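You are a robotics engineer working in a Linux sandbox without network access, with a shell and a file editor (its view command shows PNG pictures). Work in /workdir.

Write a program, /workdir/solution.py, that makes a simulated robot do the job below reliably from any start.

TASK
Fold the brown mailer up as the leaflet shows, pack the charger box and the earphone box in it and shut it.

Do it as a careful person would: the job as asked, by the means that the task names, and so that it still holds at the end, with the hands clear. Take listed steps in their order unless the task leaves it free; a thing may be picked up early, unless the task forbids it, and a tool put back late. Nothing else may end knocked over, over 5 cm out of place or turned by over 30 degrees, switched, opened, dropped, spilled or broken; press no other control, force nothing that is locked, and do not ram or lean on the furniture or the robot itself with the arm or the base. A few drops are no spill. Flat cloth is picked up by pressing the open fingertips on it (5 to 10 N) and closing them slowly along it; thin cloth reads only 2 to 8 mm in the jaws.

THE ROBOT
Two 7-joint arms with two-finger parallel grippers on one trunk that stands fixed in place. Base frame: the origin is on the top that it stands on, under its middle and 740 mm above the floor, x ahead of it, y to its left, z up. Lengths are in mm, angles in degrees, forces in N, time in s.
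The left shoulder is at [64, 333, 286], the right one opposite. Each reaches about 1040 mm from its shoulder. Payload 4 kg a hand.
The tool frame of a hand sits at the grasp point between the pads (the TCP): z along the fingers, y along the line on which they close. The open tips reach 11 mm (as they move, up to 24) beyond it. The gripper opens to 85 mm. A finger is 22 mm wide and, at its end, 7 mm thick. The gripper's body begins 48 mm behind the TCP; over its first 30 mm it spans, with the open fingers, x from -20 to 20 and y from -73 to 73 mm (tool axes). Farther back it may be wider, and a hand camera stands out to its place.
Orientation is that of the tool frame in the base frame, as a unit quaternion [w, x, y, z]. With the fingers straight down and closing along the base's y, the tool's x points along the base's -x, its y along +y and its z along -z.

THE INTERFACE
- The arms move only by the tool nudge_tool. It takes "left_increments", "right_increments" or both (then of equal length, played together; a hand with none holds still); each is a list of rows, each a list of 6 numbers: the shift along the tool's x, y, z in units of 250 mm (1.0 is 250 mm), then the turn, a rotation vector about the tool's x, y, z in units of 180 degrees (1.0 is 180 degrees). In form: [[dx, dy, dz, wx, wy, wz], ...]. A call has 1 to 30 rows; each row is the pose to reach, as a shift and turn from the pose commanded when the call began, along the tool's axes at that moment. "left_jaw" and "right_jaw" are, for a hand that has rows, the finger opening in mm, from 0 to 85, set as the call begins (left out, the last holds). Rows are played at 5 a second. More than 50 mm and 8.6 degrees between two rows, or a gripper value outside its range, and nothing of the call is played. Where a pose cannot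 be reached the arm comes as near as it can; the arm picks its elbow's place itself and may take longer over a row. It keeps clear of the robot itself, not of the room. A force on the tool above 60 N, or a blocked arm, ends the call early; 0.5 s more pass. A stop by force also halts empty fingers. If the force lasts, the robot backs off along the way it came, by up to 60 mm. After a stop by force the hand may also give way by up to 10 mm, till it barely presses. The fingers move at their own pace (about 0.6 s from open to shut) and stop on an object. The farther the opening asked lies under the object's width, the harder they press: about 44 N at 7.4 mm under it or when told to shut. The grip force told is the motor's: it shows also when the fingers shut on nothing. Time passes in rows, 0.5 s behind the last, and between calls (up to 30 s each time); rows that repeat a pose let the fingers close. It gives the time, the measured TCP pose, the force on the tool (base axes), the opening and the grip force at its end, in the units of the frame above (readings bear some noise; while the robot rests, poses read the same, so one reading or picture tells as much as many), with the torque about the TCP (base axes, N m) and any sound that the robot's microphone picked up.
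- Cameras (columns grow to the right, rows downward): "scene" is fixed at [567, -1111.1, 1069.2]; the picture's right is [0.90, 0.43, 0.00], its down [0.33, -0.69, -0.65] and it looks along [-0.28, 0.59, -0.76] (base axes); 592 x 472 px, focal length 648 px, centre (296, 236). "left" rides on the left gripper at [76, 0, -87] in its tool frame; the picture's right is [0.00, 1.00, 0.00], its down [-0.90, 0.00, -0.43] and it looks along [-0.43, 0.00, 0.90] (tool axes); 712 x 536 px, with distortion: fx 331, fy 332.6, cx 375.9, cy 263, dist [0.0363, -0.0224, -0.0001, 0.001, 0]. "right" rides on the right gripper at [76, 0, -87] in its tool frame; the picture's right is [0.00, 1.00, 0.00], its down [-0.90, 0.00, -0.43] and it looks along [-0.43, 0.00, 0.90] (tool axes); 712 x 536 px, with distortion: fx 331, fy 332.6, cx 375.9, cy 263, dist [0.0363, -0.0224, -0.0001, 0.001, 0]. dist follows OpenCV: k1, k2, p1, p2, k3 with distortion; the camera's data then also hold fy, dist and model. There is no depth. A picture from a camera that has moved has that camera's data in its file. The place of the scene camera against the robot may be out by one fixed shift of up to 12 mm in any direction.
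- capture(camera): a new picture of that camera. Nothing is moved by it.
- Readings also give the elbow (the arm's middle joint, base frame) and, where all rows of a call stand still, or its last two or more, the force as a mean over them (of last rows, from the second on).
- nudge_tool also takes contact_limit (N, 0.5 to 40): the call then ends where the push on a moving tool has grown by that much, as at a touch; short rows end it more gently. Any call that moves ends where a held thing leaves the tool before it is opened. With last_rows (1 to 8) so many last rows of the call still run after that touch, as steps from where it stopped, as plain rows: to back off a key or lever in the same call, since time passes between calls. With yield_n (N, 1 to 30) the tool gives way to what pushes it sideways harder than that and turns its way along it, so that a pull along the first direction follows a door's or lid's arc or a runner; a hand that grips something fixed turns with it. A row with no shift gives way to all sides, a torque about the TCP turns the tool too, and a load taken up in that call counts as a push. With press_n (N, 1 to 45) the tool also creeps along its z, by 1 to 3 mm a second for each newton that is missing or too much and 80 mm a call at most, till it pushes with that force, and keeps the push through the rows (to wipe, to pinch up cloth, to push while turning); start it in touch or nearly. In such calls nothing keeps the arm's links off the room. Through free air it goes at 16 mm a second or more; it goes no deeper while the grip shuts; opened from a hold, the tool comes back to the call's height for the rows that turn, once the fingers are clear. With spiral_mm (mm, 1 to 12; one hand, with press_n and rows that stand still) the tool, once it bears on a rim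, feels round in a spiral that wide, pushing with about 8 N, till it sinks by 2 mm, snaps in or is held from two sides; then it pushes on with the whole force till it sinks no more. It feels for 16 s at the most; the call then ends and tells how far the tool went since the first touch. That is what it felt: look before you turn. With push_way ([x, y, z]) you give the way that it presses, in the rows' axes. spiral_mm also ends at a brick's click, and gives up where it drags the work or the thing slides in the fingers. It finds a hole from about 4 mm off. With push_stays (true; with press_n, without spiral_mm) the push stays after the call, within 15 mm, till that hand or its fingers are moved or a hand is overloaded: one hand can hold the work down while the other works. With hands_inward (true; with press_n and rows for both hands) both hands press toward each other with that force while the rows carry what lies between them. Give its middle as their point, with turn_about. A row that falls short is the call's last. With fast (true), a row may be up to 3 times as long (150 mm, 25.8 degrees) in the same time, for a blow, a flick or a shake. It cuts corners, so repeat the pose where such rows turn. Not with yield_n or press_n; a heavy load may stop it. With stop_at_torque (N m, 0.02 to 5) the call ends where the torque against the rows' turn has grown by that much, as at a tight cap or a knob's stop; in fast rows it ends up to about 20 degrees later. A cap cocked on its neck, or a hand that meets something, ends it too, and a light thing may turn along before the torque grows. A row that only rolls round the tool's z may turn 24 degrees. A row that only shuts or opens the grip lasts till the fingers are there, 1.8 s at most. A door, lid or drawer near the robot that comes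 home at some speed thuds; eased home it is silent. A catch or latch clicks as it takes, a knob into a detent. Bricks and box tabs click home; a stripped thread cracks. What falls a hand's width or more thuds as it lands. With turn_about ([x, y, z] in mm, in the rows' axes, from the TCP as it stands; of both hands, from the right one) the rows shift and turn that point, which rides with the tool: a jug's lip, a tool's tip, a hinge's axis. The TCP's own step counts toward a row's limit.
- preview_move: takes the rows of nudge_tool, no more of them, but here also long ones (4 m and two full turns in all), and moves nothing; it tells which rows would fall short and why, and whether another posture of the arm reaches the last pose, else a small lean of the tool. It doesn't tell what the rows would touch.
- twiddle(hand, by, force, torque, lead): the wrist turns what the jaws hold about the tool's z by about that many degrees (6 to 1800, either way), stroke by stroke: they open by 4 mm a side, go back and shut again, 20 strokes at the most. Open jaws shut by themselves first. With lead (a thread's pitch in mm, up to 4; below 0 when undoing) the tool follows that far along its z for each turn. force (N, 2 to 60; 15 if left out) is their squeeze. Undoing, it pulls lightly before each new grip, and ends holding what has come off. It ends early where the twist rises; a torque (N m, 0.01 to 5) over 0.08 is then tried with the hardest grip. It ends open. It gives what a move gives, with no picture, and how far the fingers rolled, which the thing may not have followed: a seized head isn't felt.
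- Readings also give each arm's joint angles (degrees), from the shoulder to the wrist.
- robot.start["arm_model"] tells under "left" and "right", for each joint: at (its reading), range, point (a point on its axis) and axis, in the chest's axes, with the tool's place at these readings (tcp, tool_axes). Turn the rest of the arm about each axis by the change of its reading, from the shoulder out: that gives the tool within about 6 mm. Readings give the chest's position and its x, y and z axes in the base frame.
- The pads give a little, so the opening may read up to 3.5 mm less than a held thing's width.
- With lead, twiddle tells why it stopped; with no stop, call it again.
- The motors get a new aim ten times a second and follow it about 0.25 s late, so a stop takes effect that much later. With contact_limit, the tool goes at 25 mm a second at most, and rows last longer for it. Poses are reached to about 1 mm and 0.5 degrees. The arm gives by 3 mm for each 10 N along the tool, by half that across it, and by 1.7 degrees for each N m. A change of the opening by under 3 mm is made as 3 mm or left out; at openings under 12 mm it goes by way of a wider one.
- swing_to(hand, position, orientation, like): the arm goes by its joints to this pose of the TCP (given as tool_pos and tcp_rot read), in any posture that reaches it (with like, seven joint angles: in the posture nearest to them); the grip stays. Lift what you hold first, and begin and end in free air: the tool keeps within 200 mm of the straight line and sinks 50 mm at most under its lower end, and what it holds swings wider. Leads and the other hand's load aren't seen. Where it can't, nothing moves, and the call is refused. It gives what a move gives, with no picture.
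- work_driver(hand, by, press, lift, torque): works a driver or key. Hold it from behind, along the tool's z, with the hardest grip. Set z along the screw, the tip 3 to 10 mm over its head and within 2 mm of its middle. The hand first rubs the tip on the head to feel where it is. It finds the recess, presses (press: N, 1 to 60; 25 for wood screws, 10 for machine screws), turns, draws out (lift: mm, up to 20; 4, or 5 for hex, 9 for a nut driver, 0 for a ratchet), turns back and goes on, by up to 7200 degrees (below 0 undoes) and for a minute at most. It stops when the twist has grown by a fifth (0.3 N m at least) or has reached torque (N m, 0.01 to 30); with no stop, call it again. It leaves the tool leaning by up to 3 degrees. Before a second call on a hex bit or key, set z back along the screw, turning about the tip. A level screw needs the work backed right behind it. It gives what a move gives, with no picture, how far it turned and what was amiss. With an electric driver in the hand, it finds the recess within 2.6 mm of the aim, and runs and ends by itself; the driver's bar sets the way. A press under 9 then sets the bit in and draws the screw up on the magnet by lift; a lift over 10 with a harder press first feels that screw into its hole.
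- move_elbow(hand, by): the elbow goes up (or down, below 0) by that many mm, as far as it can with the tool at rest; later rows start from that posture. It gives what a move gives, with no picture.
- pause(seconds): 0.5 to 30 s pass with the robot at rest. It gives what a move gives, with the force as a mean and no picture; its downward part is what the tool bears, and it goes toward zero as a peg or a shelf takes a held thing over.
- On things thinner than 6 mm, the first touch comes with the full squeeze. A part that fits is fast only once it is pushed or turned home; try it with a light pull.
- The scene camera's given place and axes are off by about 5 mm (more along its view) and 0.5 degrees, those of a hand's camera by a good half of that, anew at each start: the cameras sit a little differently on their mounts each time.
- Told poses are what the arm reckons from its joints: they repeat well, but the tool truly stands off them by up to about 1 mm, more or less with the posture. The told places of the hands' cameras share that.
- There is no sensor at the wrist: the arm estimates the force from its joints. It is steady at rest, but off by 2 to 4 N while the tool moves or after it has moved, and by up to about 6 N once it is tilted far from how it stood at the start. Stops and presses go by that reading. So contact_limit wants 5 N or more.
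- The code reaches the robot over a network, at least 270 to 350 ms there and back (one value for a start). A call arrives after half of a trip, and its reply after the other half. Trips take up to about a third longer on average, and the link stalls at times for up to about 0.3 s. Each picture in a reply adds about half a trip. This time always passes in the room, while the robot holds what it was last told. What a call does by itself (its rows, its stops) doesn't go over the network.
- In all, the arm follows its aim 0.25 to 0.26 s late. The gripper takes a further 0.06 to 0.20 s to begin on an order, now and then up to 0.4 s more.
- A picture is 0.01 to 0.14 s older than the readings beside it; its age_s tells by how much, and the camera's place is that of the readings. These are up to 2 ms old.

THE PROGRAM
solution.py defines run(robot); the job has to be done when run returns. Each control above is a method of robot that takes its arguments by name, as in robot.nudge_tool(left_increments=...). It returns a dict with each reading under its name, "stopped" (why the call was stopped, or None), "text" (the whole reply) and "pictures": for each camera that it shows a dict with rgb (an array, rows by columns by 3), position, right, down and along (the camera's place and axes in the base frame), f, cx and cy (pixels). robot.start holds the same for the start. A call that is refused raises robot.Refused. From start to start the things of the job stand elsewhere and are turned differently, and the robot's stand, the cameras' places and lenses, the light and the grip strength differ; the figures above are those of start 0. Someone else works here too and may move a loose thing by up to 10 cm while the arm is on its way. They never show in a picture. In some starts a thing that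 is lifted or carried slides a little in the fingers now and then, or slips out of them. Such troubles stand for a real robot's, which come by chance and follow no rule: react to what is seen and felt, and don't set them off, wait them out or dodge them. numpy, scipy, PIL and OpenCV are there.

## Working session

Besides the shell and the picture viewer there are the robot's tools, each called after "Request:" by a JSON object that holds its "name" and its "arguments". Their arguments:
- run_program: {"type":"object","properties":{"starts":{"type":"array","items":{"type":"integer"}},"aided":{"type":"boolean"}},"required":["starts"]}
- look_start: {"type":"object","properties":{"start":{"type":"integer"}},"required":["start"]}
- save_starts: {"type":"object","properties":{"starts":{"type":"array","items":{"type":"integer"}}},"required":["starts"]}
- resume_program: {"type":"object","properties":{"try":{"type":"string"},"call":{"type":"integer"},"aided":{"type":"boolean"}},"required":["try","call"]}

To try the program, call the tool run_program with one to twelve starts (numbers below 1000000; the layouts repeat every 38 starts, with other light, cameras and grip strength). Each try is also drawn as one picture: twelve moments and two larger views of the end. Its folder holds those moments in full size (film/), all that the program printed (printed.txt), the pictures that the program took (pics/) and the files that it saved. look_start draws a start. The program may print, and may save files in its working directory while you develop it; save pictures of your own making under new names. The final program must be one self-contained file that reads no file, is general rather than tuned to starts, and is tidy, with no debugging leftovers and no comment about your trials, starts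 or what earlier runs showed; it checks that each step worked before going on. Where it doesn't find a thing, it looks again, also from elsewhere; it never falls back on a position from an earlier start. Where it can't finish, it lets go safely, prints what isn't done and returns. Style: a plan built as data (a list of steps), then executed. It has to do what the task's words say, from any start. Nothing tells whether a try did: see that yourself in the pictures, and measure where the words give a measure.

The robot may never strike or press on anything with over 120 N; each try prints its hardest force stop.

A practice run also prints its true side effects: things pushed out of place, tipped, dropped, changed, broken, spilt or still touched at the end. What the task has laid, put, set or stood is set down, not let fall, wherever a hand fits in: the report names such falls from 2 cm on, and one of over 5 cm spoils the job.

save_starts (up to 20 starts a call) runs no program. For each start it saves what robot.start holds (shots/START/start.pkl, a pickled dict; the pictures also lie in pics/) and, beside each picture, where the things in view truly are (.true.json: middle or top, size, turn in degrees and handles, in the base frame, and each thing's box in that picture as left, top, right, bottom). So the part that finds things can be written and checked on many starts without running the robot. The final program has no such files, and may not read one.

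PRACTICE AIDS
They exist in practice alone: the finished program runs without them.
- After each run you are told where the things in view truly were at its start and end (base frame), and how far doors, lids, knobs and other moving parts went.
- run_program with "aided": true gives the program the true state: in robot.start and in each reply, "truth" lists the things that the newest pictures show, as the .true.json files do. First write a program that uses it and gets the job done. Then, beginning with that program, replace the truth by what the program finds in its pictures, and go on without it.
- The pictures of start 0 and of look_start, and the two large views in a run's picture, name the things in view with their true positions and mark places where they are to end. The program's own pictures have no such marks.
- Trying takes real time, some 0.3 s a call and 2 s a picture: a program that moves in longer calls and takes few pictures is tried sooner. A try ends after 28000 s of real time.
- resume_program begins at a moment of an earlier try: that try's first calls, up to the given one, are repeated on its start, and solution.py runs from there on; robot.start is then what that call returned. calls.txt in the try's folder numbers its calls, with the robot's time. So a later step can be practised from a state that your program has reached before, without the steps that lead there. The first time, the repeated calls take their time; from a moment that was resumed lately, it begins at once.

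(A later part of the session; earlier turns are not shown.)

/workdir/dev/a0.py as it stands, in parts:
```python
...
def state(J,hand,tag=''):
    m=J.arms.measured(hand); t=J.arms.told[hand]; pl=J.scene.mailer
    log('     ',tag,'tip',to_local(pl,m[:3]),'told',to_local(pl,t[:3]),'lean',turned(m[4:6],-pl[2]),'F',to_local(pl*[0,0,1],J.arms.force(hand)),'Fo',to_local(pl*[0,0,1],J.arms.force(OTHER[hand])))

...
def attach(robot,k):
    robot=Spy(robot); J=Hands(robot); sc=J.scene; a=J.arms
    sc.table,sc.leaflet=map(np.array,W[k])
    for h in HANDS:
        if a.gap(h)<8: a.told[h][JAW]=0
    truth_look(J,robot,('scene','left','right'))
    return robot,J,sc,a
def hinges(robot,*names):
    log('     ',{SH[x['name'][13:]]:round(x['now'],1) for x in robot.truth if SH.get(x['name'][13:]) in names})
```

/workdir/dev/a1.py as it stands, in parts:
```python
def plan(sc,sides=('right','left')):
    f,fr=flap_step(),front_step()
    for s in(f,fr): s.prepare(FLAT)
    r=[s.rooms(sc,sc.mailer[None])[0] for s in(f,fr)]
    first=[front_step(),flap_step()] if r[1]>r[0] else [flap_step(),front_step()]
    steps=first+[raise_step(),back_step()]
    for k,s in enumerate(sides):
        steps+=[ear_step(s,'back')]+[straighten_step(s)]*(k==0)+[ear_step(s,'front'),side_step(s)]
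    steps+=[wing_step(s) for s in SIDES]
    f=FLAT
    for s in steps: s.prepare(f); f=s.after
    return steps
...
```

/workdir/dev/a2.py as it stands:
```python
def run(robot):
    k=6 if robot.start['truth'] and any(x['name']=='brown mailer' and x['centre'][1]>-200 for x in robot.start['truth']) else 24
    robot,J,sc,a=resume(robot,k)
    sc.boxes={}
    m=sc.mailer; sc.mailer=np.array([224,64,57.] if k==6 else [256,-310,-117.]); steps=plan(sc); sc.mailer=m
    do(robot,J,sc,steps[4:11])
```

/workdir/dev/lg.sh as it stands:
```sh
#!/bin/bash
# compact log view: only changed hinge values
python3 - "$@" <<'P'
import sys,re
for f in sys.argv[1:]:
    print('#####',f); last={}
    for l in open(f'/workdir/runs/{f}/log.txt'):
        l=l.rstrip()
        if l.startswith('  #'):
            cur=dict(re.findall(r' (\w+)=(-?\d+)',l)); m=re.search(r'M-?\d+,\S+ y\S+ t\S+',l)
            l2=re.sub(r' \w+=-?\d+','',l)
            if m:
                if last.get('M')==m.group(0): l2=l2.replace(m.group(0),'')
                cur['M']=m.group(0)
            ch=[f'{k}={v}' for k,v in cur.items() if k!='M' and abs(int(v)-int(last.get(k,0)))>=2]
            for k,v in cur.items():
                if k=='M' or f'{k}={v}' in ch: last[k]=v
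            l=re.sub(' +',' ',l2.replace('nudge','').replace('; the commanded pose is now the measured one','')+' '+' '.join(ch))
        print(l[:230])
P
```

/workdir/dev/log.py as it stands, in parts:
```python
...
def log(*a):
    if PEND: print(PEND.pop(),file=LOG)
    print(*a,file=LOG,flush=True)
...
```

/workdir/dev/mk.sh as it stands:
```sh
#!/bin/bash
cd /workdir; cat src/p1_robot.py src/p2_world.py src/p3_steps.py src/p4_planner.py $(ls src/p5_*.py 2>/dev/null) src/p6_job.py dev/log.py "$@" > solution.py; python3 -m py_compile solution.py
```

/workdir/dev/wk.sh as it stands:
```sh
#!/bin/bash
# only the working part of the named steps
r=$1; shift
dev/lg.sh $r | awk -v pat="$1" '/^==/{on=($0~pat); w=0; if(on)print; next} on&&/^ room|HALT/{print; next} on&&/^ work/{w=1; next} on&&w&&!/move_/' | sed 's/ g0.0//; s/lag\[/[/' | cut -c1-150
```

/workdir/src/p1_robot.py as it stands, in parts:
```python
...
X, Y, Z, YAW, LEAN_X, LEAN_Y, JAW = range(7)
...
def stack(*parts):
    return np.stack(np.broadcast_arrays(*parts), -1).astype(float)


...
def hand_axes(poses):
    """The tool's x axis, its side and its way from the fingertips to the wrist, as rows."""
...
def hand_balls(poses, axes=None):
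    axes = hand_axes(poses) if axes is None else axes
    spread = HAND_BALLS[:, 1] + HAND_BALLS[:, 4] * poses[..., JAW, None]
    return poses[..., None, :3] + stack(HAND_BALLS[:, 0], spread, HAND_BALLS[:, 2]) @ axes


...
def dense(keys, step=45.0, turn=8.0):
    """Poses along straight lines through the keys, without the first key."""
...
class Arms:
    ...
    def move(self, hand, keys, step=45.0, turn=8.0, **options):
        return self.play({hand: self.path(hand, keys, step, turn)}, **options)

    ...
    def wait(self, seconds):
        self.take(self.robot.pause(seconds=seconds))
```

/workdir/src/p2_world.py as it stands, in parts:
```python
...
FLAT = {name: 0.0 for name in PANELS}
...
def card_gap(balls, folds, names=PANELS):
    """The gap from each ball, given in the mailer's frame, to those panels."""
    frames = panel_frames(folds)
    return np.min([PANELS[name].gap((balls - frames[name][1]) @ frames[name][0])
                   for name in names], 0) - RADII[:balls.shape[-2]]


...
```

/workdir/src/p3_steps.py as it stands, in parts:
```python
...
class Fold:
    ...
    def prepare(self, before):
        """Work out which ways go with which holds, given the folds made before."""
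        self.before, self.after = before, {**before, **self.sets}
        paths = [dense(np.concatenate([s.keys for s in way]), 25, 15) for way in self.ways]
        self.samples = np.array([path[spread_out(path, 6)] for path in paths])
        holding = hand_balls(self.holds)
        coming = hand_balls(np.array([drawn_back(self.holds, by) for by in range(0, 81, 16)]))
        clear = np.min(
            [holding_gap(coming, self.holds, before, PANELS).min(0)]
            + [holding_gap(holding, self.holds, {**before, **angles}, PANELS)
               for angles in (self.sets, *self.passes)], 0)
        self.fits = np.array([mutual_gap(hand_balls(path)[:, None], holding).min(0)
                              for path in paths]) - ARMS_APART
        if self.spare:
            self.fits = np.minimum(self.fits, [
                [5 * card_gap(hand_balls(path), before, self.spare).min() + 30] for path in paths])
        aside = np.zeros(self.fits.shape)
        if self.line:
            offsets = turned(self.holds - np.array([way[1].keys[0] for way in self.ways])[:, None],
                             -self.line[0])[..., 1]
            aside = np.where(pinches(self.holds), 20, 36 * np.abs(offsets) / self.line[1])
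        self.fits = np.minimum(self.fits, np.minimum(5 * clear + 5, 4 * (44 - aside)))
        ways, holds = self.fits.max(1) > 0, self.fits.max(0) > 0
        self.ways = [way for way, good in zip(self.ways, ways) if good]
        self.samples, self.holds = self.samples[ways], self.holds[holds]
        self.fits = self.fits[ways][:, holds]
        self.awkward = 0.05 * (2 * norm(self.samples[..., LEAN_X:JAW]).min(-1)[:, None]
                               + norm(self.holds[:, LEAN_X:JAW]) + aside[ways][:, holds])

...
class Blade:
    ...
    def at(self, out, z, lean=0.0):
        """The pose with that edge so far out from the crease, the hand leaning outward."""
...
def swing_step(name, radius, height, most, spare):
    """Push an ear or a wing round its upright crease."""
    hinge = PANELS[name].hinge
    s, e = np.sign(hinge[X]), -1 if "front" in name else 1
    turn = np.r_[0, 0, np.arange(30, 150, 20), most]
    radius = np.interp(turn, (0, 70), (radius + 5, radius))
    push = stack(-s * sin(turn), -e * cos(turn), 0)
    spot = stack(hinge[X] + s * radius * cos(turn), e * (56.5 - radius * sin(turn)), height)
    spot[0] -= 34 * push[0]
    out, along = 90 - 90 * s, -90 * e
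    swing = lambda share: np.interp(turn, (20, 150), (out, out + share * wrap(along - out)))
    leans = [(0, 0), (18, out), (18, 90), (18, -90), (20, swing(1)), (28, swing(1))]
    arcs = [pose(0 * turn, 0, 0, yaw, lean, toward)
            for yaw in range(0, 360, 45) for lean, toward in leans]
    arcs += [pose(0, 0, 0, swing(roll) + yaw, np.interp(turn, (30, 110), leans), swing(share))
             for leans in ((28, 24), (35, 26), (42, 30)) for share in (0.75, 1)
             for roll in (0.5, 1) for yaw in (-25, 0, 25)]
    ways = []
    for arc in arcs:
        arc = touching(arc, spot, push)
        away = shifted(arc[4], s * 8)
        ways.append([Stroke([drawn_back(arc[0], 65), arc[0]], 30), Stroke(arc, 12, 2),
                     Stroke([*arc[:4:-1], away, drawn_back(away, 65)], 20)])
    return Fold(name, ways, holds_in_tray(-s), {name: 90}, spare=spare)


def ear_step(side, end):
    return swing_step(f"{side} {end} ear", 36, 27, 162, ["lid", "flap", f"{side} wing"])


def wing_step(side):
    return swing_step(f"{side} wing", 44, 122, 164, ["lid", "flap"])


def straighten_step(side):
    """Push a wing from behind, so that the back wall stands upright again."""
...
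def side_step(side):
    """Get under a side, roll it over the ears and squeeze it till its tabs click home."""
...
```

Request:
{"name": "resume_program", "arguments": {"try": "028_start6", "call": 91, "aided": true}}

```text
start 6: the program ran to its end; ended at 403 s after 61 calls; force stops 0; side effects: ml box front is still touched; ml box right inner is still touched; picture: runs/029_start6/film.png
truly, at the start (base frame, mm): brown mailer middle [224.0, 64.0, 2.0], turned 57.0 degrees; charger box middle [18.0, -229.0, 10.0], turned 14.0 degrees; brown mailer inside top [221.0, 67.0, 3.0], turned 57.0 degrees; earphone box middle [182.0, 334.0, 9.0], turned 122.0 degrees; brown mailer right inner wall middle [332.0, 231.0, 2.0], turned to 0.0 degrees (shut 90.0, open 0.0); brown mailer right wall top middle [314.0, 203.0, 2.0], turned to 0.0 degrees (shut 90.0, open 0.0); brown mailer right outer wall middle [295.0, 173.0, 2.0], turned to -0.0 degrees (shut 90.0, open 0.0); brown mailer front wall middle [297.0, 17.0, 2.0], turned to 0.0 degrees (shut 90.0, open 0.0); brown mailer right front ear middle [362.0, 118.0, 2.0], turned to -0.0 degrees (shut 90.0, open 0.0); brown mailer right back ear middle [216.0, 212.0, 2.0], turned to 0.0 degrees (shut 90.0, open 0.0); brown mailer left front ear middle [231.0, -83.0, 2.0], turned to -0.0 degrees (shut 90.0, open 0.0); brown mailer left outer wall middle [153.0, -45.0, 2.0], turned to -0.0 degrees (shut 90.0, open 0.0); brown mailer right lid wing middle [137.0, 252.0, 2.0], turned to 0.0 degrees (shut 90.0, open 0.0); brown mailer left wall top middle [134.0, -74.0, 2.0], turned to 0.0 degrees (shut 90.0, open 0.0); brown mailer back wall middle [150.0, 112.0, 2.0], turned to -0.0 degrees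 (shut 90.0, open 0.0); brown mailer left inner wall middle [115.0, -103.0, 2.0], turned to 0.0 degrees (shut 90.0, open 0.0)
truly, at the end (base frame, mm): brown mailer middle [234.0, -327.0, 4.0], turned 75.0 degrees; brown mailer inside top [231.0, -326.0, 5.0], turned 75.0 degrees; earphone box middle [182.0, 334.0, 9.0], turned 122.0 degrees; brown mailer left front ear middle [263.0, -459.0, 32.0], turned to -11.9 degrees (shut 90.0, open 0.0); brown mailer front wall middle [289.0, -342.0, 35.0], turned to 89.6 degrees (shut 90.0, open 0.0); brown mailer right inner wall middle [268.0, -202.0, 87.0], turned to 1.6 degrees (shut 90.0, open 0.0); brown mailer left outer wall middle [200.0, -452.0, 2.0], turned to 1.0 degrees (shut 90.0, open 0.0); brown mailer right wall top middle [271.0, -191.0, 54.0], turned to 60.9 degrees (shut 90.0, open 0.0); brown mailer right front ear middle [289.0, -244.0, 36.0], turned to 90.2 degrees (shut 90.0, open 0.0); brown mailer right lid wing middle [175.0, -199.0, 118.0], turned to 11.1 degrees (shut 90.0, open 0.0); brown mailer right outer wall middle [266.0, -211.0, 28.0], turned to 45.6 degrees (shut 90.0, open 0.0); brown mailer right back ear middle [217.0, -218.0, 42.0], turned to 75.8 degrees (shut 90.0, open 0.0); brown mailer back wall middle [169.0, -310.0, 33.0], turned to 69.3 degrees (shut 90.0, open 0.0); brown mailer left back ear middle [134.0, -424.0, 28.0], turned to -10.5 degrees (shut 90.0, open 0.0); brown mailer left inner wall middle [182.0, -519.0, 3.0], turned to 0.8 degrees (shut 90.0, open 0.0); brown mailer lid middle [142.0, -304.0, 115.0], turned to 4.9 degrees (shut 90.0, open 0.0)
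truly, parts that move: brown mailer right inner wall turns from 90 (shut) to 0 (open) degrees: 0 at the start, 0 to 14.2 on the way, 1.6 at the end; brown mailer right wall top turns from 90 (shut) to 0 (open) degrees: 0 at the start, -1.1 to 95.2 on the way, 60.9 at the end; brown mailer right outer wall turns from 90 (shut) to 0 (open) degrees: -0 at the start, -22.6 to 79 on the way, 45.6 at the end; brown mailer front wall turns from 90 (shut) to 0 (open) degrees: 0 at the start, 0 to 145.9 on the way, 89.6 at the end; brown mailer right front ear turns from 90 (shut) to 0 (open) degrees: -0 at the start, -26.4 to 159.4 on the way, 90.2 at the end; brown mailer right back ear turns from 90 (shut) to 0 (open) degrees: 0 at the start, -27.8 to 129.7 on the way, 75.8 at the end; brown mailer left front ear turns from 90 (shut) to 0 (open) degrees: -0 at the start, -26.4 to -0 on the way, -11.9 at the end; brown mailer left outer wall turns from 90 (shut) to 0 (open) degrees: -0 at the start, -0.1 to 7.7 on the way, 1 at the end
HALT right side stopped in row 5 (left hand): the held thing left the tool; the commanded pose is now the measured one
```

```bash
cd /workdir; dev/lg.sh 029_start6 | grep -v move_ | cut -c1-170
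```

```text
##### 029_start6
 #1 252s L6 g61.6 l[2 3 -1] r[0 0 -1] M279,-37,2 y-164 t0 stopped in row 4 (left hand): the held thing left the tool B=88 F=86 Lbe=-13 Rbe=-13 Rfe=-11 T=43
 #2 253s L4 g61.6 l[0 1 -1] r[0 0 -1] 
== right back ear
 drag right [  0.  -56.5  26.    0.   24.    0.   34. ] [ 240. -320. -285.]
 #6 288s L11 g61.6 l[-1 1 0] r[0 0 -1] lag[ 0.5 -0.1 1.4] 
 #7 294s R19 g34.1 l[-1 1 0] r[0 -1 -1] Lfe=-11
 #8 297s R11 g34.1 l[-1 1 -1] r[0 -1 1] 
 #9 299s R5 g34.1 l[-1 1 -1] r[-1 0 0] 
 #10 301s R1 g2.9 l[-1 1 -1] r[-1 -1 0] F=90
 #11 306s R21 g2.9 l[-1 1 -1] r[0 0 3] M237,-320,2 y75 t0 lag[ 3.2 0.4 -0.3] B=85
 room 27.2 left hold [-52.  -56.5  26.  180.  -36.   -0.   34. ] way [136.  108.4  27.  -25.   28.    0.    0. ]
 #13 308s R1 g34.1 l[-1 1 -1] r[-1 -1 0] M237,-320,2 y74 t0 lag[ 3.7 0.8 -0.2] F=87
 #14 310s R6 g34.1 l[-1 1 -1] r[-1 0 -1] lag[2.3 0.8 0.8] 
 #15 315s R20 g34.1 l[-1 1 -1] r[0 0 0] 
 #16 317s R6 g34.1 l[-1 1 -1] r[1 -1 -1] lag[3.1 0.9 1.4] 
 #18 320s R5 g34.1 l[-1 1 -1] r[0 -2 0] 
 #19 322s R1 g2.9 l[-1 1 -1] r[0 -1 0] M237,-321,2 y75 t0 F=89
 work
 #22 325s L8 g0.0 l[0 1 0] r[0 -1 -1] B=83
 #23 327s L4 g0.0 l[0 0 0] r[0 -1 0] 
 #24 332s L19 g0.0 l[1 49 14] r[-5 -38 17] M231,-352,11 y81 t6 lag[ -2.1 -27.3 -13.5] B=104 F=93 Lid=6 Lo=5 Rbe=57 Ri=6 Ro=-22 Rt=9 Rw=21
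 #25 335s pause l[-1 45 15] r[-6 -38 18] M230,-353,11 y82 t6 B=102 Rbe=62 Rw=27
 #26 338s L13 g0.0 l[0 1 -1] r[0 -2 4] M236,-322,8 y75 t4 B=89 F=89 Rbe=33 Ri=1 Ro=-10 Rt=1 Rw=11
== back wall from the right
 room 42.5 left hold [-52.  -56.5  26.  180.  -36.   -0.   34. ] way [118.   51.5 128.  225.    0.    0.    0. ]
 work
 #31 345s L15 g0.0 l[0 1 -1] r[0 -2 3] 
 #32 346s L3 g0.0 l[1 2 0] r[0 -2 4] 
 #33 348s L6 g0.0 l[0 0 0] r[0 -2 3] B=93
 #34 350s pause l[0 0 0] r[0 -2 4] 
 #35 352s L5 g0.0 l[0 2 0] r[0 -2 3] B=89
== right front ear
 room 42.8 left hold [-52.  -56.5  26.  180.  -36.   -0.   34. ] way [ 136. -109.   27.  225.    0.    0.    0.]
 work
 #40 357s L9 g0.0 l[0 2 0] r[0 -1 3] 
 #41 360s L4 g0.0 l[0 1 1] r[0 -1 3] 
 #42 364s L17 g0.0 l[-1 5 0] r[2 -5 2] M239,-325,7 y74 t3 lag[ 1.9 -0.1 0.6] B=86 Lo=3 Rfe=158 Ro=-8
 #43 367s pause l[-1 4 0] r[1 -5 2] 
 #44 370s L10 g0.0 l[0 0 -2] r[0 -2 2] M236,-323,8 y75 t4 Rfe=90
== right side
 room 41.9 left hold [-52.  -56.5  26.  180.  -36.   -0.   34. ] way [229.   0.   7. -90.  18. -10.   0.]
 work
 #49 374s L7 g0.0 l[-1 0 0] r[0 -2 2] 
 #50 376s L4 g0.0 l[-1 1 1] r[0 -2 2] lag[-0.2 -1.2 0.9] 
 #51 377s R4 g2.9 l[0 1 1] r[0 0 2] M235,-326,21 y75 t10 Lid=4 Lo=7
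 #52 379s L6 g0.0 l[0 1 -1] r[1 0 3] 
 #53 381s R4 g2.9 l[0 2 -1] r[0 -2 4] M235,-326,8 y75 t4 Lo=3 Ri=3 Ro=5 Rt=4
 #54 383s L8 g0.0 l[0 4 -1] r[0 -3 3] M234,-327,10 y75 t4 lag[-0.8 -0.7 1.7] B=66 F=91 Lbe=-11 Rbe=38 Ri=14 Ro=19 Rt=46
 #55 385s L1 g43.6 l[0 3 -1] r[0 -2 2] M235,-327,9 y75 t4 lag[-0.3 -0.7 1.9] Ri=11 Rt=73
 #56 390s L21 g86.5 l[-6 -3 12] r[4 -1 -5] M237,-328,2 y74 t0 lag[ 4.2 8.3 -9.8] Lid=6 Rbe=123 Ri=8 Ro=75 Rt=92
 #57 391s L1 g87.1 l[-7 -2 12] r[4 -1 -5] lag[ 4.2 7.8 -9.7] 
 #58 393s pause l[-7 -1 12] r[4 -1 -5] 
 #59 400s L1 g73.9 l[0 3 7] r[2 -3 -6] M236,-328,2 y74 t0 lag[ 5. 14.2 -23.5] B=69 Lid=4 Rbe=129 Ri=4 Ro=79 Rt=95
 #60 402s L5 g38.5 l[-1 5 0] r[0 0 -1] M235,-327,4 y75 t1 stopped in row 5 (left hand): the held thing left the tool F=89 Lo=1 Rbe=77 Ro=63 Rt=80
 #61 403s L1 g36.1 l[-1 1 0] r[0 0 0] M234,-327,4 y75 t1 Rbe=75 Ri=1 Ro=45 Rt=60
HALT stopped in row 5 (left hand): the held thing left the tool; the commanded pose is now the measured one
```

View /workdir/runs/029_start6/film.png

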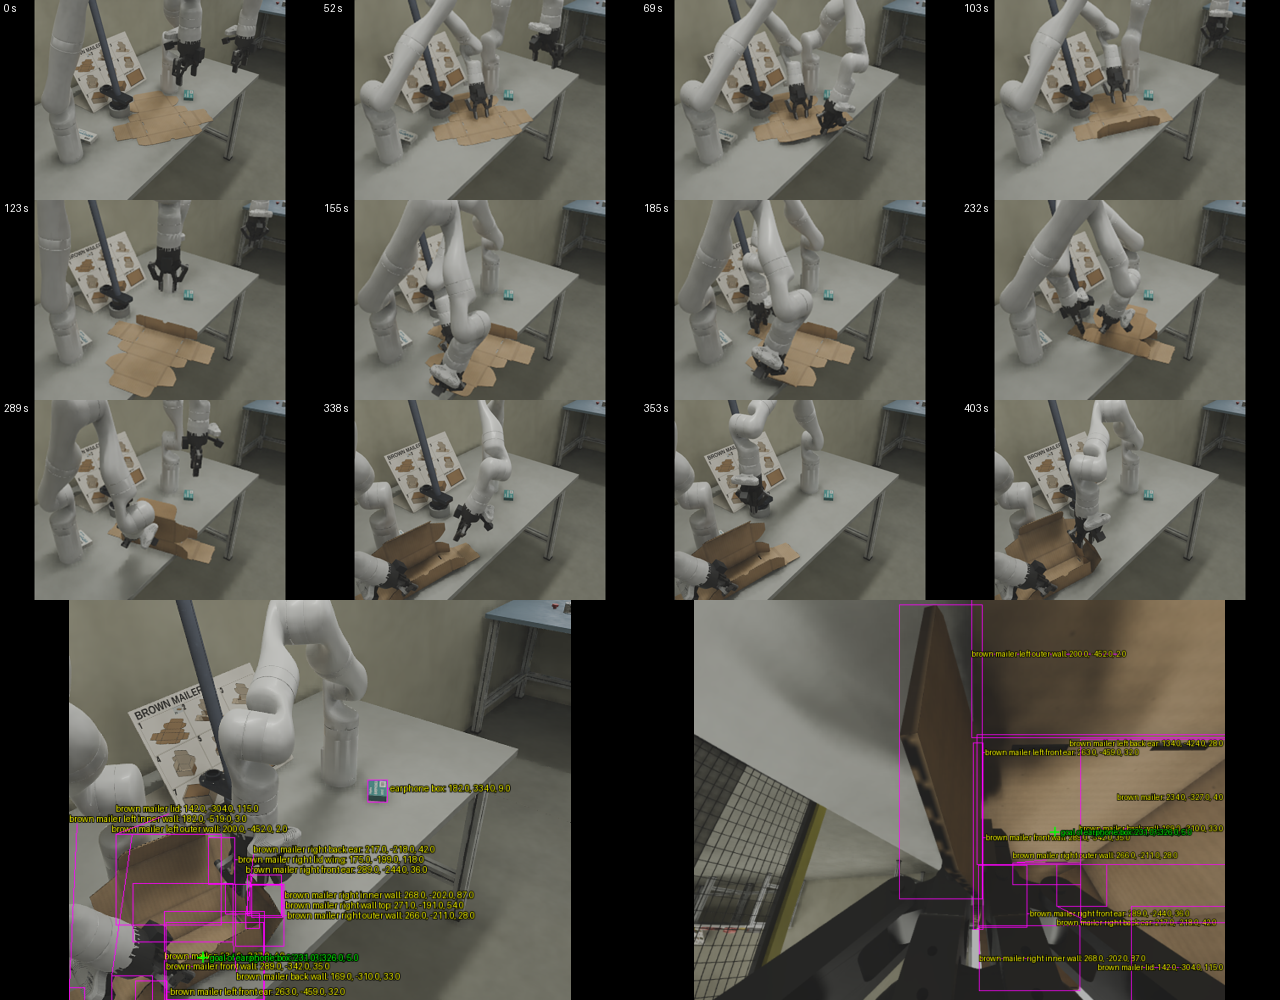

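```bash
cd /workdir; python3 - <<'E'
p=open('src/p3_steps.py').read()
p=p.replace('''            self.fits = np.minimum(self.fits, [
                [5 * card_gap(hand_balls(path), before, self.spare).min() + 30] for path in paths])
''','''            states = before, {**before, "back wall": before["back wall"] - 10}
            gaps = [[min(card_gap(hand_balls(path), folds, self.spare).min() for folds in states)]
                    for path in paths]
            self.fits = np.minimum(self.fits, 4 * np.array(gaps) + 8)
''')
p=p.replace("paths = [dense(np.concatenate([s.keys for s in way]), 25, 15) for way in self.ways]","paths = [dense(np.concatenate([s.keys for s in way]), 14, 8) for way in self.ways]")
p=p.replace("radius = np.interp(turn, (0, 70), (radius + 5, radius))","radius = np.interp(turn, (0, 90), (radius + 7, radius))")
p=p.replace("for leans in ((28, 24), (35, 26), (42, 30)) for share","for leans in ((30, 24), (38, 26), (45, 32)) for share")
p=p.replace('''    return swing_step(f"{side} {end} ear", 36, 27, 162,''','''    return swing_step(f"{side} {end} ear", 36, {"front": 27, "back": 16}[end], 162,''')
open('src/p3_steps.py','w').write(p)
p=open('dev/a1.py').read()
p=p.replace("[ear_step(s,'back')]+[straighten_step(s)]*(k==0)+[ear_step(s,'front'),side_step(s)]","[ear_step(s,'back'),ear_step(s,'front')]+[straighten_step(s)]*(k==0)+[side_step(s)]")
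open('dev/a1.py','w').write(p)
E
cat > /tmp/t8.py <<'E'
exec(open('/workdir/dev/fake.py').read())
f={**FLAT,'front wall':90,'back wall':90,'flap':45}
for st in (ear_step('right','back'),side_step('right'),wing_step('right')):
    st.prepare(f); print(st.name)
    for w,fit in zip(st.ways,st.fits):
        path=dense(np.concatenate([s.keys for s in w]),8,5)
        print(w[1].keys[0],w[1].keys[-1][3:6],'%.0f'%fit.max(),[round(float(card_gap(hand_balls(path),{**f,'back wall':b},[n]).min())) for b in (90,80) for n in ('right wing','lid','flap')])
E
python3 /tmp/t8.py
```

```text
right back ear
[138.  108.4  16.   25.   30.    0.    0. ] [-65.    9.2 -22.2] 10 [1, 11, 20, 1, 29, 44]
[138.  108.4  16.   25.   30.    0.    0. ] [-65.   0. -24.] 10 [1, 15, 22, 1, 31, 48]
[138.  108.4  16.  -25.   38.    0.    0. ] [-70.    9.9 -24. ] 45 [9, 13, 22, 18, 31, 46]
[138. 105.  16.   0.  38.   0.   0.] [-45.    9.9 -24. ] 46 [9, 14, 27, 15, 26, 56]
[138.  108.4  16.   25.   38.    0.    0. ] [-20.    9.9 -24. ] 9 [0, 4, 28, 14, 21, 63]
[138.  108.4  16.  -25.   38.    0.    0. ] [-115.     9.9  -24. ] 41 [8, 20, 28, 18, 34, 54]
[138. 105.  16.   0.  38.   0.   0.] [-90.    9.9 -24. ] 55 [12, 12, 22, 15, 35, 45]
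[138.  108.4  16.   25.   38.    0.    0. ] [-65.    9.9 -24. ] 60 [13, 15, 24, 18, 30, 47]
[138.  108.4  16.  -25.   38.    0.    0. ] [-70.   0. -26.] 50 [12, 17, 26, 18, 34, 50]
[138. 105.  16.   0.  38.   0.   0.] [-45.   0. -26.] 53 [14, 15, 29, 15, 29, 61]
[138.  108.4  16.   25.   38.    0.    0. ] [-20.   0. -26.] 23 [3, 6, 30, 15, 25, 63]
[138.  108.4  16.  -25.   38.    0.    0. ] [-115.    0.  -26.] 49 [12, 21, 29, 18, 35, 53]
[138. 105.  16.   0.  38.   0.   0.] [-90.   0. -26.] 51 [14, 17, 25, 15, 37, 48]
[138.  108.4  16.   25.   38.    0.    0. ] [-65.   0. -26.] 51 [13, 19, 28, 18, 33, 52]
[138.  108.4  16.  -25.   45.    0.    0. ] [-70.   12.2 -29.6] 67 [22, 25, 33, 29, 35, 57]
[138. 105.  16.   0.  45.   0.   0.] [-45.   12.2 -29.6] 70 [17, 19, 41, 30, 30, 67]
[138.  108.4  16.   25.   45.    0.    0. ] [-20.   12.2 -29.6] 45 [9, 11, 46, 24, 27, 69]
[138.  108.4  16.  -25.   45.    0.    0. ] [-115.    12.2  -29.6] 63 [20, 26, 43, 29, 37, 66]
[138. 105.  16.   0.  45.   0.   0.] [-90.   12.2 -29.6] 68 [23, 24, 33, 30, 38, 57]
[138.  108.4  16.   25.   45.    0.    0. ] [-65.   12.2 -29.6] 67 [21, 24, 34, 31, 34, 59]
[138.  108.4  16.  -25.   45.    0.    0. ] [-70.   0. -32.] 49 [26, 27, 37, 29, 37, 62]
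[138. 105.  16.   0.  45.   0.   0.] [-45.   0. -32.] 52 [23, 22, 48, 30, 34, 73]
[138.  108.4  16.   25.   45.    0.    0. ] [-20.   0. -32.] 49 [13, 15, 49, 25, 31, 69]
[138.  108.4  16.  -25.   45.    0.    0. ] [-115.    0.  -32.] 49 [25, 28, 40, 29, 39, 65]
[138. 105.  16.   0.  45.   0.   0.] [-90.   0. -32.] 49 [28, 30, 36, 30, 40, 61]
[138.  108.4  16.   25.   45.    0.    0. ] [-65.   0. -32.] 49 [23, 26, 39, 31, 37, 64]
right side
[229.   0.   7. -90.  18. -18.   0.] [-90.  18. -18.] 59 [31, 31, 17, 55, 55, 46]
[229.   0.   7. -90.  26. -18.   0.] [-90.  26. -18.] 59 [31, 31, 18, 55, 55, 49]
[229.   0.   7.  90.  18. -26.   0.] [ 90.  18. -26.] 4 [14, 13, -2, 40, 40, 25]
[229.   0.   7.  90.  26. -26.   0.] [ 90.  26. -26.] 14 [14, 13, 2, 40, 40, 28]
right wing
[137.9 103.  122.   90.   28.    0.    0. ] [ 90.   0. -28.] 40 [-11, 16, 8, -12, 34, 26]
[137.9 103.  122.  270.   28.    0.    0. ] [270.   0. -28.] 40 [-11, 16, 8, -12, 34, 32]
[137.9 108.4 122.  -25.   30.    0.    0. ] [-70.    9.2 -22.2] 1 [-13, 14, -2, -13, 36, 24]
[137.9 105.  122.    0.   30.    0.    0. ] [-90.    9.2 -22.2] 0 [-13, 15, -2, -13, 37, 22]
[137.9 105.  122.    0.   30.    0.    0. ] [-90.   0. -24.] 17 [-13, 15, 2, -13, 38, 26]
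[137.9 108.4 122.  -25.   38.    0.    0. ] [-70.    9.9 -24. ] 11 [-13, 14, 1, -12, 36, 26]
[137.9 105.  122.    0.   38.    0.    0. ] [-90.    9.9 -24. ] 11 [-12, 15, 1, -12, 38, 24]
[137.9 108.4 122.   25.   38.    0.    0. ] [-65.    9.9 -24. ] 6 [-11, 14, -1, -11, 37, 27]
[137.9 105.  122.    0.   38.    0.    0. ] [-90.   0. -26.] 29 [-12, 16, 5, -12, 38, 29]
[137.9 108.4 122.  -25.   45.    0.    0. ] [-70.   12.2 -29.6] 43 [-12, 15, 9, -11, 37, 34]
[137.9 105.  122.    0.   45.    0.    0. ] [-90.   12.2 -29.6] 43 [-11, 16, 9, -10, 38, 31]
[137.9 108.4 122.   25.   45.    0.    0. ] [-65.   12.2 -29.6] 35 [-10, 15, 7, -10, 37, 35]
[137.9 108.4 122.  -25.   45.    0.    0. ] [-70.   0. -32.] 13 [-12, 15, 1, -11, 37, 37]
[137.9 105.  122.    0.   45.    0.    0. ] [-90.   0. -32.] 49 [-11, 16, 14, -10, 39, 38]
[137.9 108.4 122.   25.   45.    0.    0. ] [-65.   0. -32.] 1 [-10, 15, -2, -10, 38, 34]
```

```bash
cd /workdir; sed -i 's/4 \* np.array(gaps) + 8)/4 * np.array(gaps) - 6)/' src/p3_steps.py; dev/mk.sh dev/a0.py dev/a1.py dev/a2.py
```

```text
(no output)
```

Request:
{"name": "resume_program", "arguments": {"try": "028_start6", "call": 91, "aided": true}}

```text
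start 6: the program ran to its end; ended at 400 s after 61 calls; force stops 0; side effects: ml box front is still touched; picture: runs/030_start6/film.png
truly, at the start (base frame, mm): brown mailer middle [224.0, 64.0, 2.0], turned 57.0 degrees; charger box middle [18.0, -229.0, 10.0], turned 14.0 degrees; brown mailer inside top [221.0, 67.0, 3.0], turned 57.0 degrees; earphone box middle [182.0, 334.0, 9.0], turned 122.0 degrees; brown mailer right inner wall middle [332.0, 231.0, 2.0], turned to 0.0 degrees (shut 90.0, open 0.0); brown mailer right wall top middle [314.0, 203.0, 2.0], turned to 0.0 degrees (shut 90.0, open 0.0); brown mailer right outer wall middle [295.0, 173.0, 2.0], turned to -0.0 degrees (shut 90.0, open 0.0); brown mailer front wall middle [297.0, 17.0, 2.0], turned to 0.0 degrees (shut 90.0, open 0.0); brown mailer right front ear middle [362.0, 118.0, 2.0], turned to -0.0 degrees (shut 90.0, open 0.0); brown mailer right back ear middle [216.0, 212.0, 2.0], turned to 0.0 degrees (shut 90.0, open 0.0); brown mailer left front ear middle [231.0, -83.0, 2.0], turned to -0.0 degrees (shut 90.0, open 0.0); brown mailer left outer wall middle [153.0, -45.0, 2.0], turned to -0.0 degrees (shut 90.0, open 0.0); brown mailer right lid wing middle [137.0, 252.0, 2.0], turned to 0.0 degrees (shut 90.0, open 0.0); brown mailer left wall top middle [134.0, -74.0, 2.0], turned to 0.0 degrees (shut 90.0, open 0.0); brown mailer back wall middle [150.0, 112.0, 2.0], turned to -0.0 degrees (shut 90.0, open 0.0); brown mailer left inner wall middle [115.0, -103.0, 2.0], turned to 0.0 degrees (shut 90.0, open 0.0)
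truly, at the end (base frame, mm): brown mailer middle [244.0, -78.0, 12.0], turned -15.0 degrees; charger box middle [23.0, -250.0, 10.0], turned -9.0 degrees; brown mailer inside top [245.0, -75.0, 13.0], turned -15.0 degrees; earphone box middle [182.0, 334.0, 9.0], turned 122.0 degrees; brown mailer front wall middle [226.0, -132.0, 43.0], turned to 90.3 degrees (shut 90.0, open 0.0); brown mailer left front ear middle [110.0, -106.0, 30.0], turned to -11.6 degrees (shut 90.0, open 0.0); brown mailer right inner wall middle [340.0, -105.0, 87.0], turned to 64.8 degrees (shut 90.0, open 0.0); brown mailer right wall top middle [370.0, -113.0, 78.0], turned to 47.5 degrees (shut 90.0, open 0.0); brown mailer right front ear middle [325.0, -133.0, 51.0], turned to 87.4 degrees (shut 90.0, open 0.0); brown mailer left outer wall middle [119.0, -45.0, 2.0], turned to 5.7 degrees (shut 90.0, open 0.0); brown mailer right lid wing middle [356.0, -38.0, 140.0], turned to 1.3 degrees (shut 90.0, open 0.0); brown mailer right outer wall middle [355.0, -108.0, 49.0], turned to 51.6 degrees (shut 90.0, open 0.0); brown mailer right back ear middle [344.0, -69.0, 54.0], turned to 83.8 degrees (shut 90.0, open 0.0); brown mailer back wall middle [257.0, -20.0, 43.0], turned to 83.8 degrees (shut 90.0, open 0.0); brown mailer left back ear middle [144.0, 16.0, 29.0], turned to -12.7 degrees (shut 90.0, open 0.0); brown mailer lid middle [250.0, -9.0, 129.0], turned to 0.3 degrees (shut 90.0, open 0.0)
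truly, parts that move: brown mailer right inner wall turns from 90 (shut) to 0 (open) degrees: 0 at the start, 0 to 110.8 on the way, 64.8 at the end; brown mailer right wall top turns from 90 (shut) to 0 (open) degrees: 0 at the start, -0.7 to 88.5 on the way, 47.5 at the end; brown mailer right outer wall turns from 90 (shut) to 0 (open) degrees: -0 at the start, -0 to 90 on the way, 51.6 at the end; brown mailer front wall turns from 90 (shut) to 0 (open) degrees: 0 at the start, 0 to 92.1 on the way, 90.3 at the end; brown mailer right front ear turns from 90 (shut) to 0 (open) degrees: -0 at the start, -11.9 to 155.2 on the way, 87.4 at the end; brown mailer right back ear turns from 90 (shut) to 0 (open) degrees: 0 at the start, -13.3 to 148.8 on the way, 83.8 at the end; brown mailer left front ear turns from 90 (shut) to 0 (open) degrees: -0 at the start, -11.9 to -0 on the way, -11.6 at the end; brown mailer left outer wall turns from 90 (shut) to 0 (open) degrees: -0 at the start, -0 to 5.7 on the way, 5.7 at the end
HALT right side stopped in row 5 (right hand): the held thing left the tool; the commanded pose is now the measured one
```

```bash
cd /workdir; dev/wk.sh 030_start6 . 
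```

```text
== right back ear
 room 26.9 right hold [-52.  -56.5  26.  180.  -12.   -0.   34. ] way [138.  108.4  16.  -25.   38.    0.    0. ]
 #22 324s R10 l[1 1 -2] r[0 -1 -1] 
 #23 326s R4 l[1 1 -2] r[0 0 -1] 
 #24 331s R19 l[2 3 -1] r[0 -3 0] M240,-77,2 y-14 t0 Rbe=148
 #25 333s pause l[1 3 -1] r[1 -3 0] B=77
 #26 337s R13 l[1 1 -2] r[0 -1 -2] M240,-78,2 y-15 t0 Rbe=83
== right front ear
 room 42.7 right hold [-52.  -56.5  26.  180.  -12.   -0.   34. ] way [ 138. -109.   27.  315.   18.    0.    0.]
 #31 341s R4 l[1 1 -2] r[0 0 -1] 
 #32 343s R4 l[1 1 -2] r[0 -1 0] 
 #33 347s R18 l[0 1 -2] r[0 0 0] Rfe=155
 #34 350s pause l[1 1 -2] r[-1 0 0] M240,-79,2 y-15 t0 
 #35 353s R9 l[1 2 -2] r[0 -1 0] M240,-78,2 y-15 t0 Rfe=87
== back wall from the right
 room 44.3 right hold [-52.  -56.5  26.  180.  -12.   -0.   34. ] way [118.   47.5 128.    0.    0.    0.    0. ]
 #40 358s R10 l[0 2 -1] r[0 -1 0] [-1.2 -0.4 1.1] 
 #41 359s R3 l[0 2 -1] r[0 -1 0] 
 #42 361s R6 l[0 2 -1] r[0 0 0] M240,-79,4 y-15 t2 B=92 F=92 Lid=6 Rw=5
 #43 363s pause l[-1 2 -1] r[0 0 0] 
 #44 365s R5 l[0 2 -1] r[0 -1 0] M240,-78,2 y-15 t0 B=88 F=89 Lid=1 Rw=1
== right side
 room 20.3 right hold [-52.  -56.5  26.  180.  -12.   -0.   34. ] way [229.   0.   7. -90.  18. -18.   0.]
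 #49 370s R13 l[0 2 0] r[0 -1 0] [0.9 1.2 0.1] B=86
 #50 372s R4 l[0 1 -1] r[0 0 -1] 
 #51 374s L4 g2.9 l[1 2 0] r[0 0 -1] M238,-77,15 y-15 t7 Lo=5
 #52 376s R6 l[0 2 0] r[2 -2 -1] M238,-77,15 y-15 t6 Ro=3
 #53 377s L4 g2.9 l[-1 1 1] r[1 -2 -1] M239,-78,2 y-15 t0 Ri=6 Ro=11 Rt=6
 #54 380s R8 l[-1 1 0] r[1 -2 -2] B=84 Ri=9 Ro=48 Rt=13
 #55 381s R1 g44.0 l[0 1 -1] r[1 -1 0] Ri=6 Ro=62 Rt=11
 #56 387s R21 g50.8 l[5 -1 -2] r[-8 4 9] M243,-81,2 y-16 t0 [ 7.1 -3. -2.7] Rbe=89 Rfe=89 Ri=76 Ro=89 Rt=88
 #57 388s R1 g50.4 l[7 -2 -4] r[-8 2 8] [ 7.2 -2.7 -2.6] Ri=82 Rt=84
 #58 390s pause l[4 -1 -1] r[-6 3 14] M244,-81,2 y-17 t0 Ri=88 Rt=79
 #59 397s R1 g46.4 l[2 0 -2] r[0 1 0] M239,-79,2 y-16 t1 [ 9.4 -5. -3.4] Ri=110 Rt=69
 #60 399s R5 g36.3 l[1 1 0] r[0 -2 0] M244,-77,12 y-15 t6 stopped in row 5 (right hand): the held thing left the tool Rbe=84 Rfe=87 Ri=64 Ro=59 Rt=47
 #61 400s R1 g36.3 l[1 1 0] r[0 0 -1] M244,-78,12 y-15 t6 Ro=51
HALT stopped in row 5 (right hand): the held thing left the tool; the commanded pose is now the measured one
```

```bash
cd /workdir; ls runs/030_start6/film; grep -E '^  #(5[5-9]|6[01]) ' runs/030_start6/log.txt | cut -c1-250; tail -8 runs/030_start6/calls.txt
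```

```text
00_250s.png
01_254s.png
02_289s.png
03_306s.png
04_321s.png
05_337s.png
06_338s.png
07_353s.png
08_354s.png
09_366s.png
10_387s.png
11_400s.png
  #55 381s nudge R1 g44.0 l[0 1 -1] r[1 -1 0] M239,-78,2 y-15 t0 B=84 F=90 Lbe=-13 Lfe=-11 Lid=1 Rbe=84 Rfe=87 Ri=6 Ro=62 Rt=11 Rw=1  
  #56 387s nudge R21 g50.8 l[5 -1 -2] r[-8 4 9] M243,-81,2 y-16 t0 B=84 F=90 Lbe=-13 Lfe=-11 Rbe=89 Rfe=89 Ri=76 Ro=89 Rt=88 Rw=1   lag[ 7.1 -3.  -2.7]
  #57 388s nudge R1 g50.4 l[7 -2 -4] r[-8 2 8] M243,-81,2 y-16 t0 B=84 F=90 Lbe=-13 Lfe=-11 Rbe=89 Rfe=89 Ri=82 Ro=89 Rt=84 Rw=1   lag[ 7.2 -2.7 -2.6]
  #58 390s pause  l[4 -1 -1] r[-6 3 14] M244,-81,2 y-17 t0 B=84 F=90 Lbe=-13 Lfe=-11 Rbe=89 Rfe=89 Ri=88 Ro=89 Rt=79 Rw=1  
  #59 397s nudge R1 g46.4 l[2 0 -2] r[0 1 0] M239,-79,2 y-16 t1 B=84 F=90 Lbe=-13 Lfe=-11 Rbe=89 Rfe=89 Ri=110 Ro=90 Rt=69 Rw=1   lag[ 9.4 -5.  -3.4]
  #60 399s nudge R5 g36.3 l[1 1 0] r[0 -2 0] M244,-77,12 y-15 t6 B=83 F=90 Lbe=-12 Lfe=-11 Lo=5 Rbe=84 Rfe=87 Ri=64 Ro=59 Rt=47 Rw=1 stopped in row 5 (right hand): the held thing left the tool; the commanded pose is now the measured one 
  #61 400s nudge R1 g36.3 l[1 1 0] r[0 0 -1] M244,-78,12 y-15 t6 B=83 F=90 Lbe=-12 Lfe=-11 Lo=5 Rbe=83 Rfe=87 Ri=64 Ro=51 Rt=47 Rw=1  
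145 379.6 s nudge_tool
146 381.1 s nudge_tool
147 387.3 s nudge_tool
148 388.3 s nudge_tool
149 390.1 s pause
150 397.0 s nudge_tool
151 399.3 s nudge_tool
152 400.3 s nudge_tool
```

View /workdir/runs/030_start6/film.png

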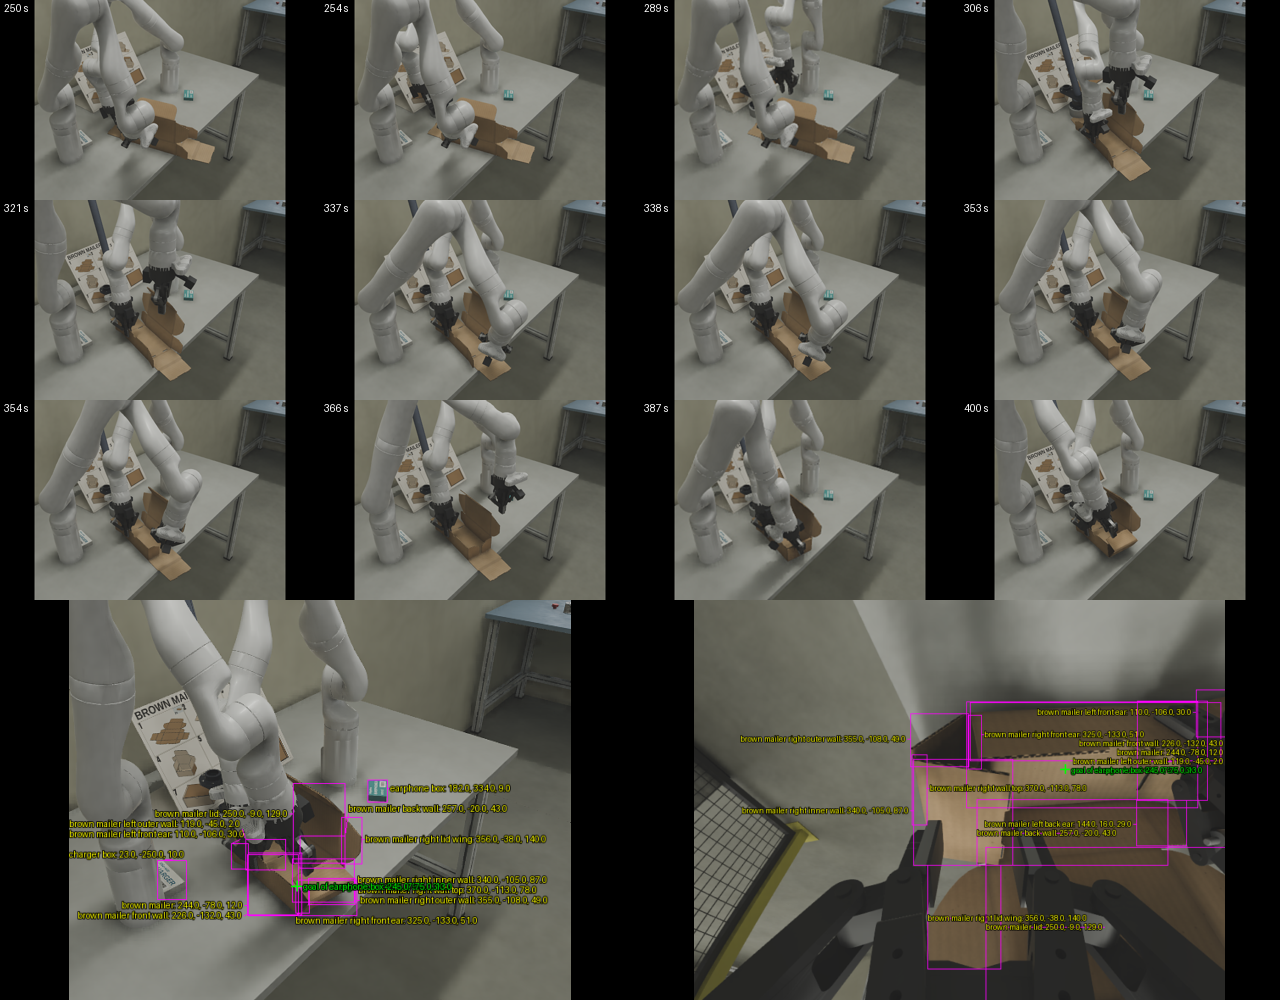

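```bash
cd /workdir; cat > dev/a2.py <<'E'
def run(robot):
    robot,J,sc,a=attach(robot,6); h='right'; s=1; a.told[h][JAW]=44
    def finger(path, jaw, leans=18,forward=18):
        u, z = np.array(path, float).reshape(-1, 2).T
        keys = stack(s * u, 0, z, -90, s * np.asarray(leans), -forward, jaw)
        keys[:, :3] += jaw / 2 * s * hand_axes(keys)[:, 1]
        return J.at(keys)
    def show(pic=False):
        state(J,h); log('     grip',a.reading[h+'_grasp_force'],a.reading['text'][:0]); hinges(robot,'Ro','Rt','Ri')
        if pic: robot.capture(camera=h)
    a.move(h,finger([(111, 86), (83, 84), (61, 73)], 44),9); show(True)
    for u,z,l in((59,50,9),(58,35,4),(58,24,0),(62,18,0),(70,18,0)):
        a.move(h,finger([(u,z)],44,l),6); show(z<30)
    a.move(h,finger([(95,18)],0,0),6); show(True)
    for _ in range(3):
        a.move(h,finger([(95,18)],0,0),6); a.wait(1); show()
    robot.capture(camera=h); robot.capture(camera='left'); log(a.reading['text'])
E
dev/mk.sh dev/a0.py dev/a1.py dev/a2.py
```

```text
(no output)
```

Request:
{"name": "resume_program", "arguments": {"try": "030_start6", "call": 146, "aided": true}}

```text
start 6: the program ran to its end; ended at 407 s after 23 calls; force stops 0; side effects: ml box front is still touched; ml box right side is still touched; ml box right inner is still touched; picture: runs/031_start6/film.png
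truly, at the start (base frame, mm): brown mailer middle [224.0, 64.0, 2.0], turned 57.0 degrees; charger box middle [18.0, -229.0, 10.0], turned 14.0 degrees; brown mailer inside top [221.0, 67.0, 3.0], turned 57.0 degrees; earphone box middle [182.0, 334.0, 9.0], turned 122.0 degrees; brown mailer right inner wall middle [332.0, 231.0, 2.0], turned to 0.0 degrees (shut 90.0, open 0.0); brown mailer right wall top middle [314.0, 203.0, 2.0], turned to 0.0 degrees (shut 90.0, open 0.0); brown mailer right outer wall middle [295.0, 173.0, 2.0], turned to -0.0 degrees (shut 90.0, open 0.0); brown mailer front wall middle [297.0, 17.0, 2.0], turned to 0.0 degrees (shut 90.0, open 0.0); brown mailer right front ear middle [362.0, 118.0, 2.0], turned to -0.0 degrees (shut 90.0, open 0.0); brown mailer right back ear middle [216.0, 212.0, 2.0], turned to 0.0 degrees (shut 90.0, open 0.0); brown mailer left front ear middle [231.0, -83.0, 2.0], turned to -0.0 degrees (shut 90.0, open 0.0); brown mailer left outer wall middle [153.0, -45.0, 2.0], turned to -0.0 degrees (shut 90.0, open 0.0); brown mailer right lid wing middle [137.0, 252.0, 2.0], turned to 0.0 degrees (shut 90.0, open 0.0); brown mailer left wall top middle [134.0, -74.0, 2.0], turned to 0.0 degrees (shut 90.0, open 0.0); brown mailer back wall middle [150.0, 112.0, 2.0], turned to -0.0 degrees (shut 90.0, open 0.0); brown mailer left inner wall middle [115.0, -103.0, 2.0], turned to 0.0 degrees (shut 90.0, open 0.0)
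truly, at the end (base frame, mm): brown mailer middle [245.0, -81.0, 2.0], turned -16.0 degrees; charger box middle [23.0, -250.0, 10.0], turned -9.0 degrees; brown mailer inside top [246.0, -77.0, 3.0], turned -16.0 degrees; earphone box middle [182.0, 334.0, 9.0], turned 122.0 degrees; brown mailer right inner wall middle [324.0, -104.0, 35.0], turned to 64.6 degrees (shut 90.0, open 0.0); brown mailer right outer wall middle [340.0, -108.0, 33.0], turned to 89.1 degrees (shut 90.0, open 0.0); brown mailer right wall top middle [337.0, -107.0, 64.0], turned to 96.8 degrees (shut 90.0, open 0.0); brown mailer right front ear middle [328.0, -137.0, 32.0], turned to 89.5 degrees (shut 90.0, open 0.0); brown mailer front wall middle [229.0, -135.0, 33.0], turned to 90.3 degrees (shut 90.0, open 0.0); brown mailer left front ear middle [113.0, -107.0, 32.0], turned to -11.8 degrees (shut 90.0, open 0.0); brown mailer back wall middle [261.0, -24.0, 33.0], turned to 85.9 degrees (shut 90.0, open 0.0); brown mailer left outer wall middle [120.0, -45.0, 2.0], turned to 0.5 degrees (shut 90.0, open 0.0); brown mailer right lid wing middle [369.0, -50.0, 120.0], turned to 1.3 degrees (shut 90.0, open 0.0); brown mailer lid middle [263.0, -19.0, 119.0], turned to 0.8 degrees (shut 90.0, open 0.0); brown mailer left back ear middle [148.0, 14.0, 32.0], turned to -13.1 degrees (shut 90.0, open 0.0); brown mailer left inner wall middle [54.0, -25.0, 4.0], turned to 0.4 degrees (shut 90.0, open 0.0)
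truly, parts that move: brown mailer right inner wall turns from 90 (shut) to 0 (open) degrees: 0 at the start, 0 to 64.6 on the way, 64.6 at the end; brown mailer right wall top turns from 90 (shut) to 0 (open) degrees: 0 at the start, -0.7 to 98 on the way, 96.8 at the end; brown mailer right outer wall turns from 90 (shut) to 0 (open) degrees: -0 at the start, -0 to 90.4 on the way, 89.1 at the end; brown mailer front wall turns from 90 (shut) to 0 (open) degrees: 0 at the start, 0 to 92.1 on the way, 90.3 at the end; brown mailer right front ear turns from 90 (shut) to 0 (open) degrees: -0 at the start, -11.9 to 155.2 on the way, 89.5 at the end; brown mailer right back ear turns from 90 (shut) to 0 (open) degrees: 0 at the start, -13.3 to 148.8 on the way, 89.4 at the end; brown mailer left front ear turns from 90 (shut) to 0 (open) degrees: -0 at the start, -11.9 to -0 on the way, -11.8 at the end; brown mailer left outer wall turns from 90 (shut) to 0 (open) degrees: -0 at the start, -0 to 5.4 on the way, 0.5 at the end
```

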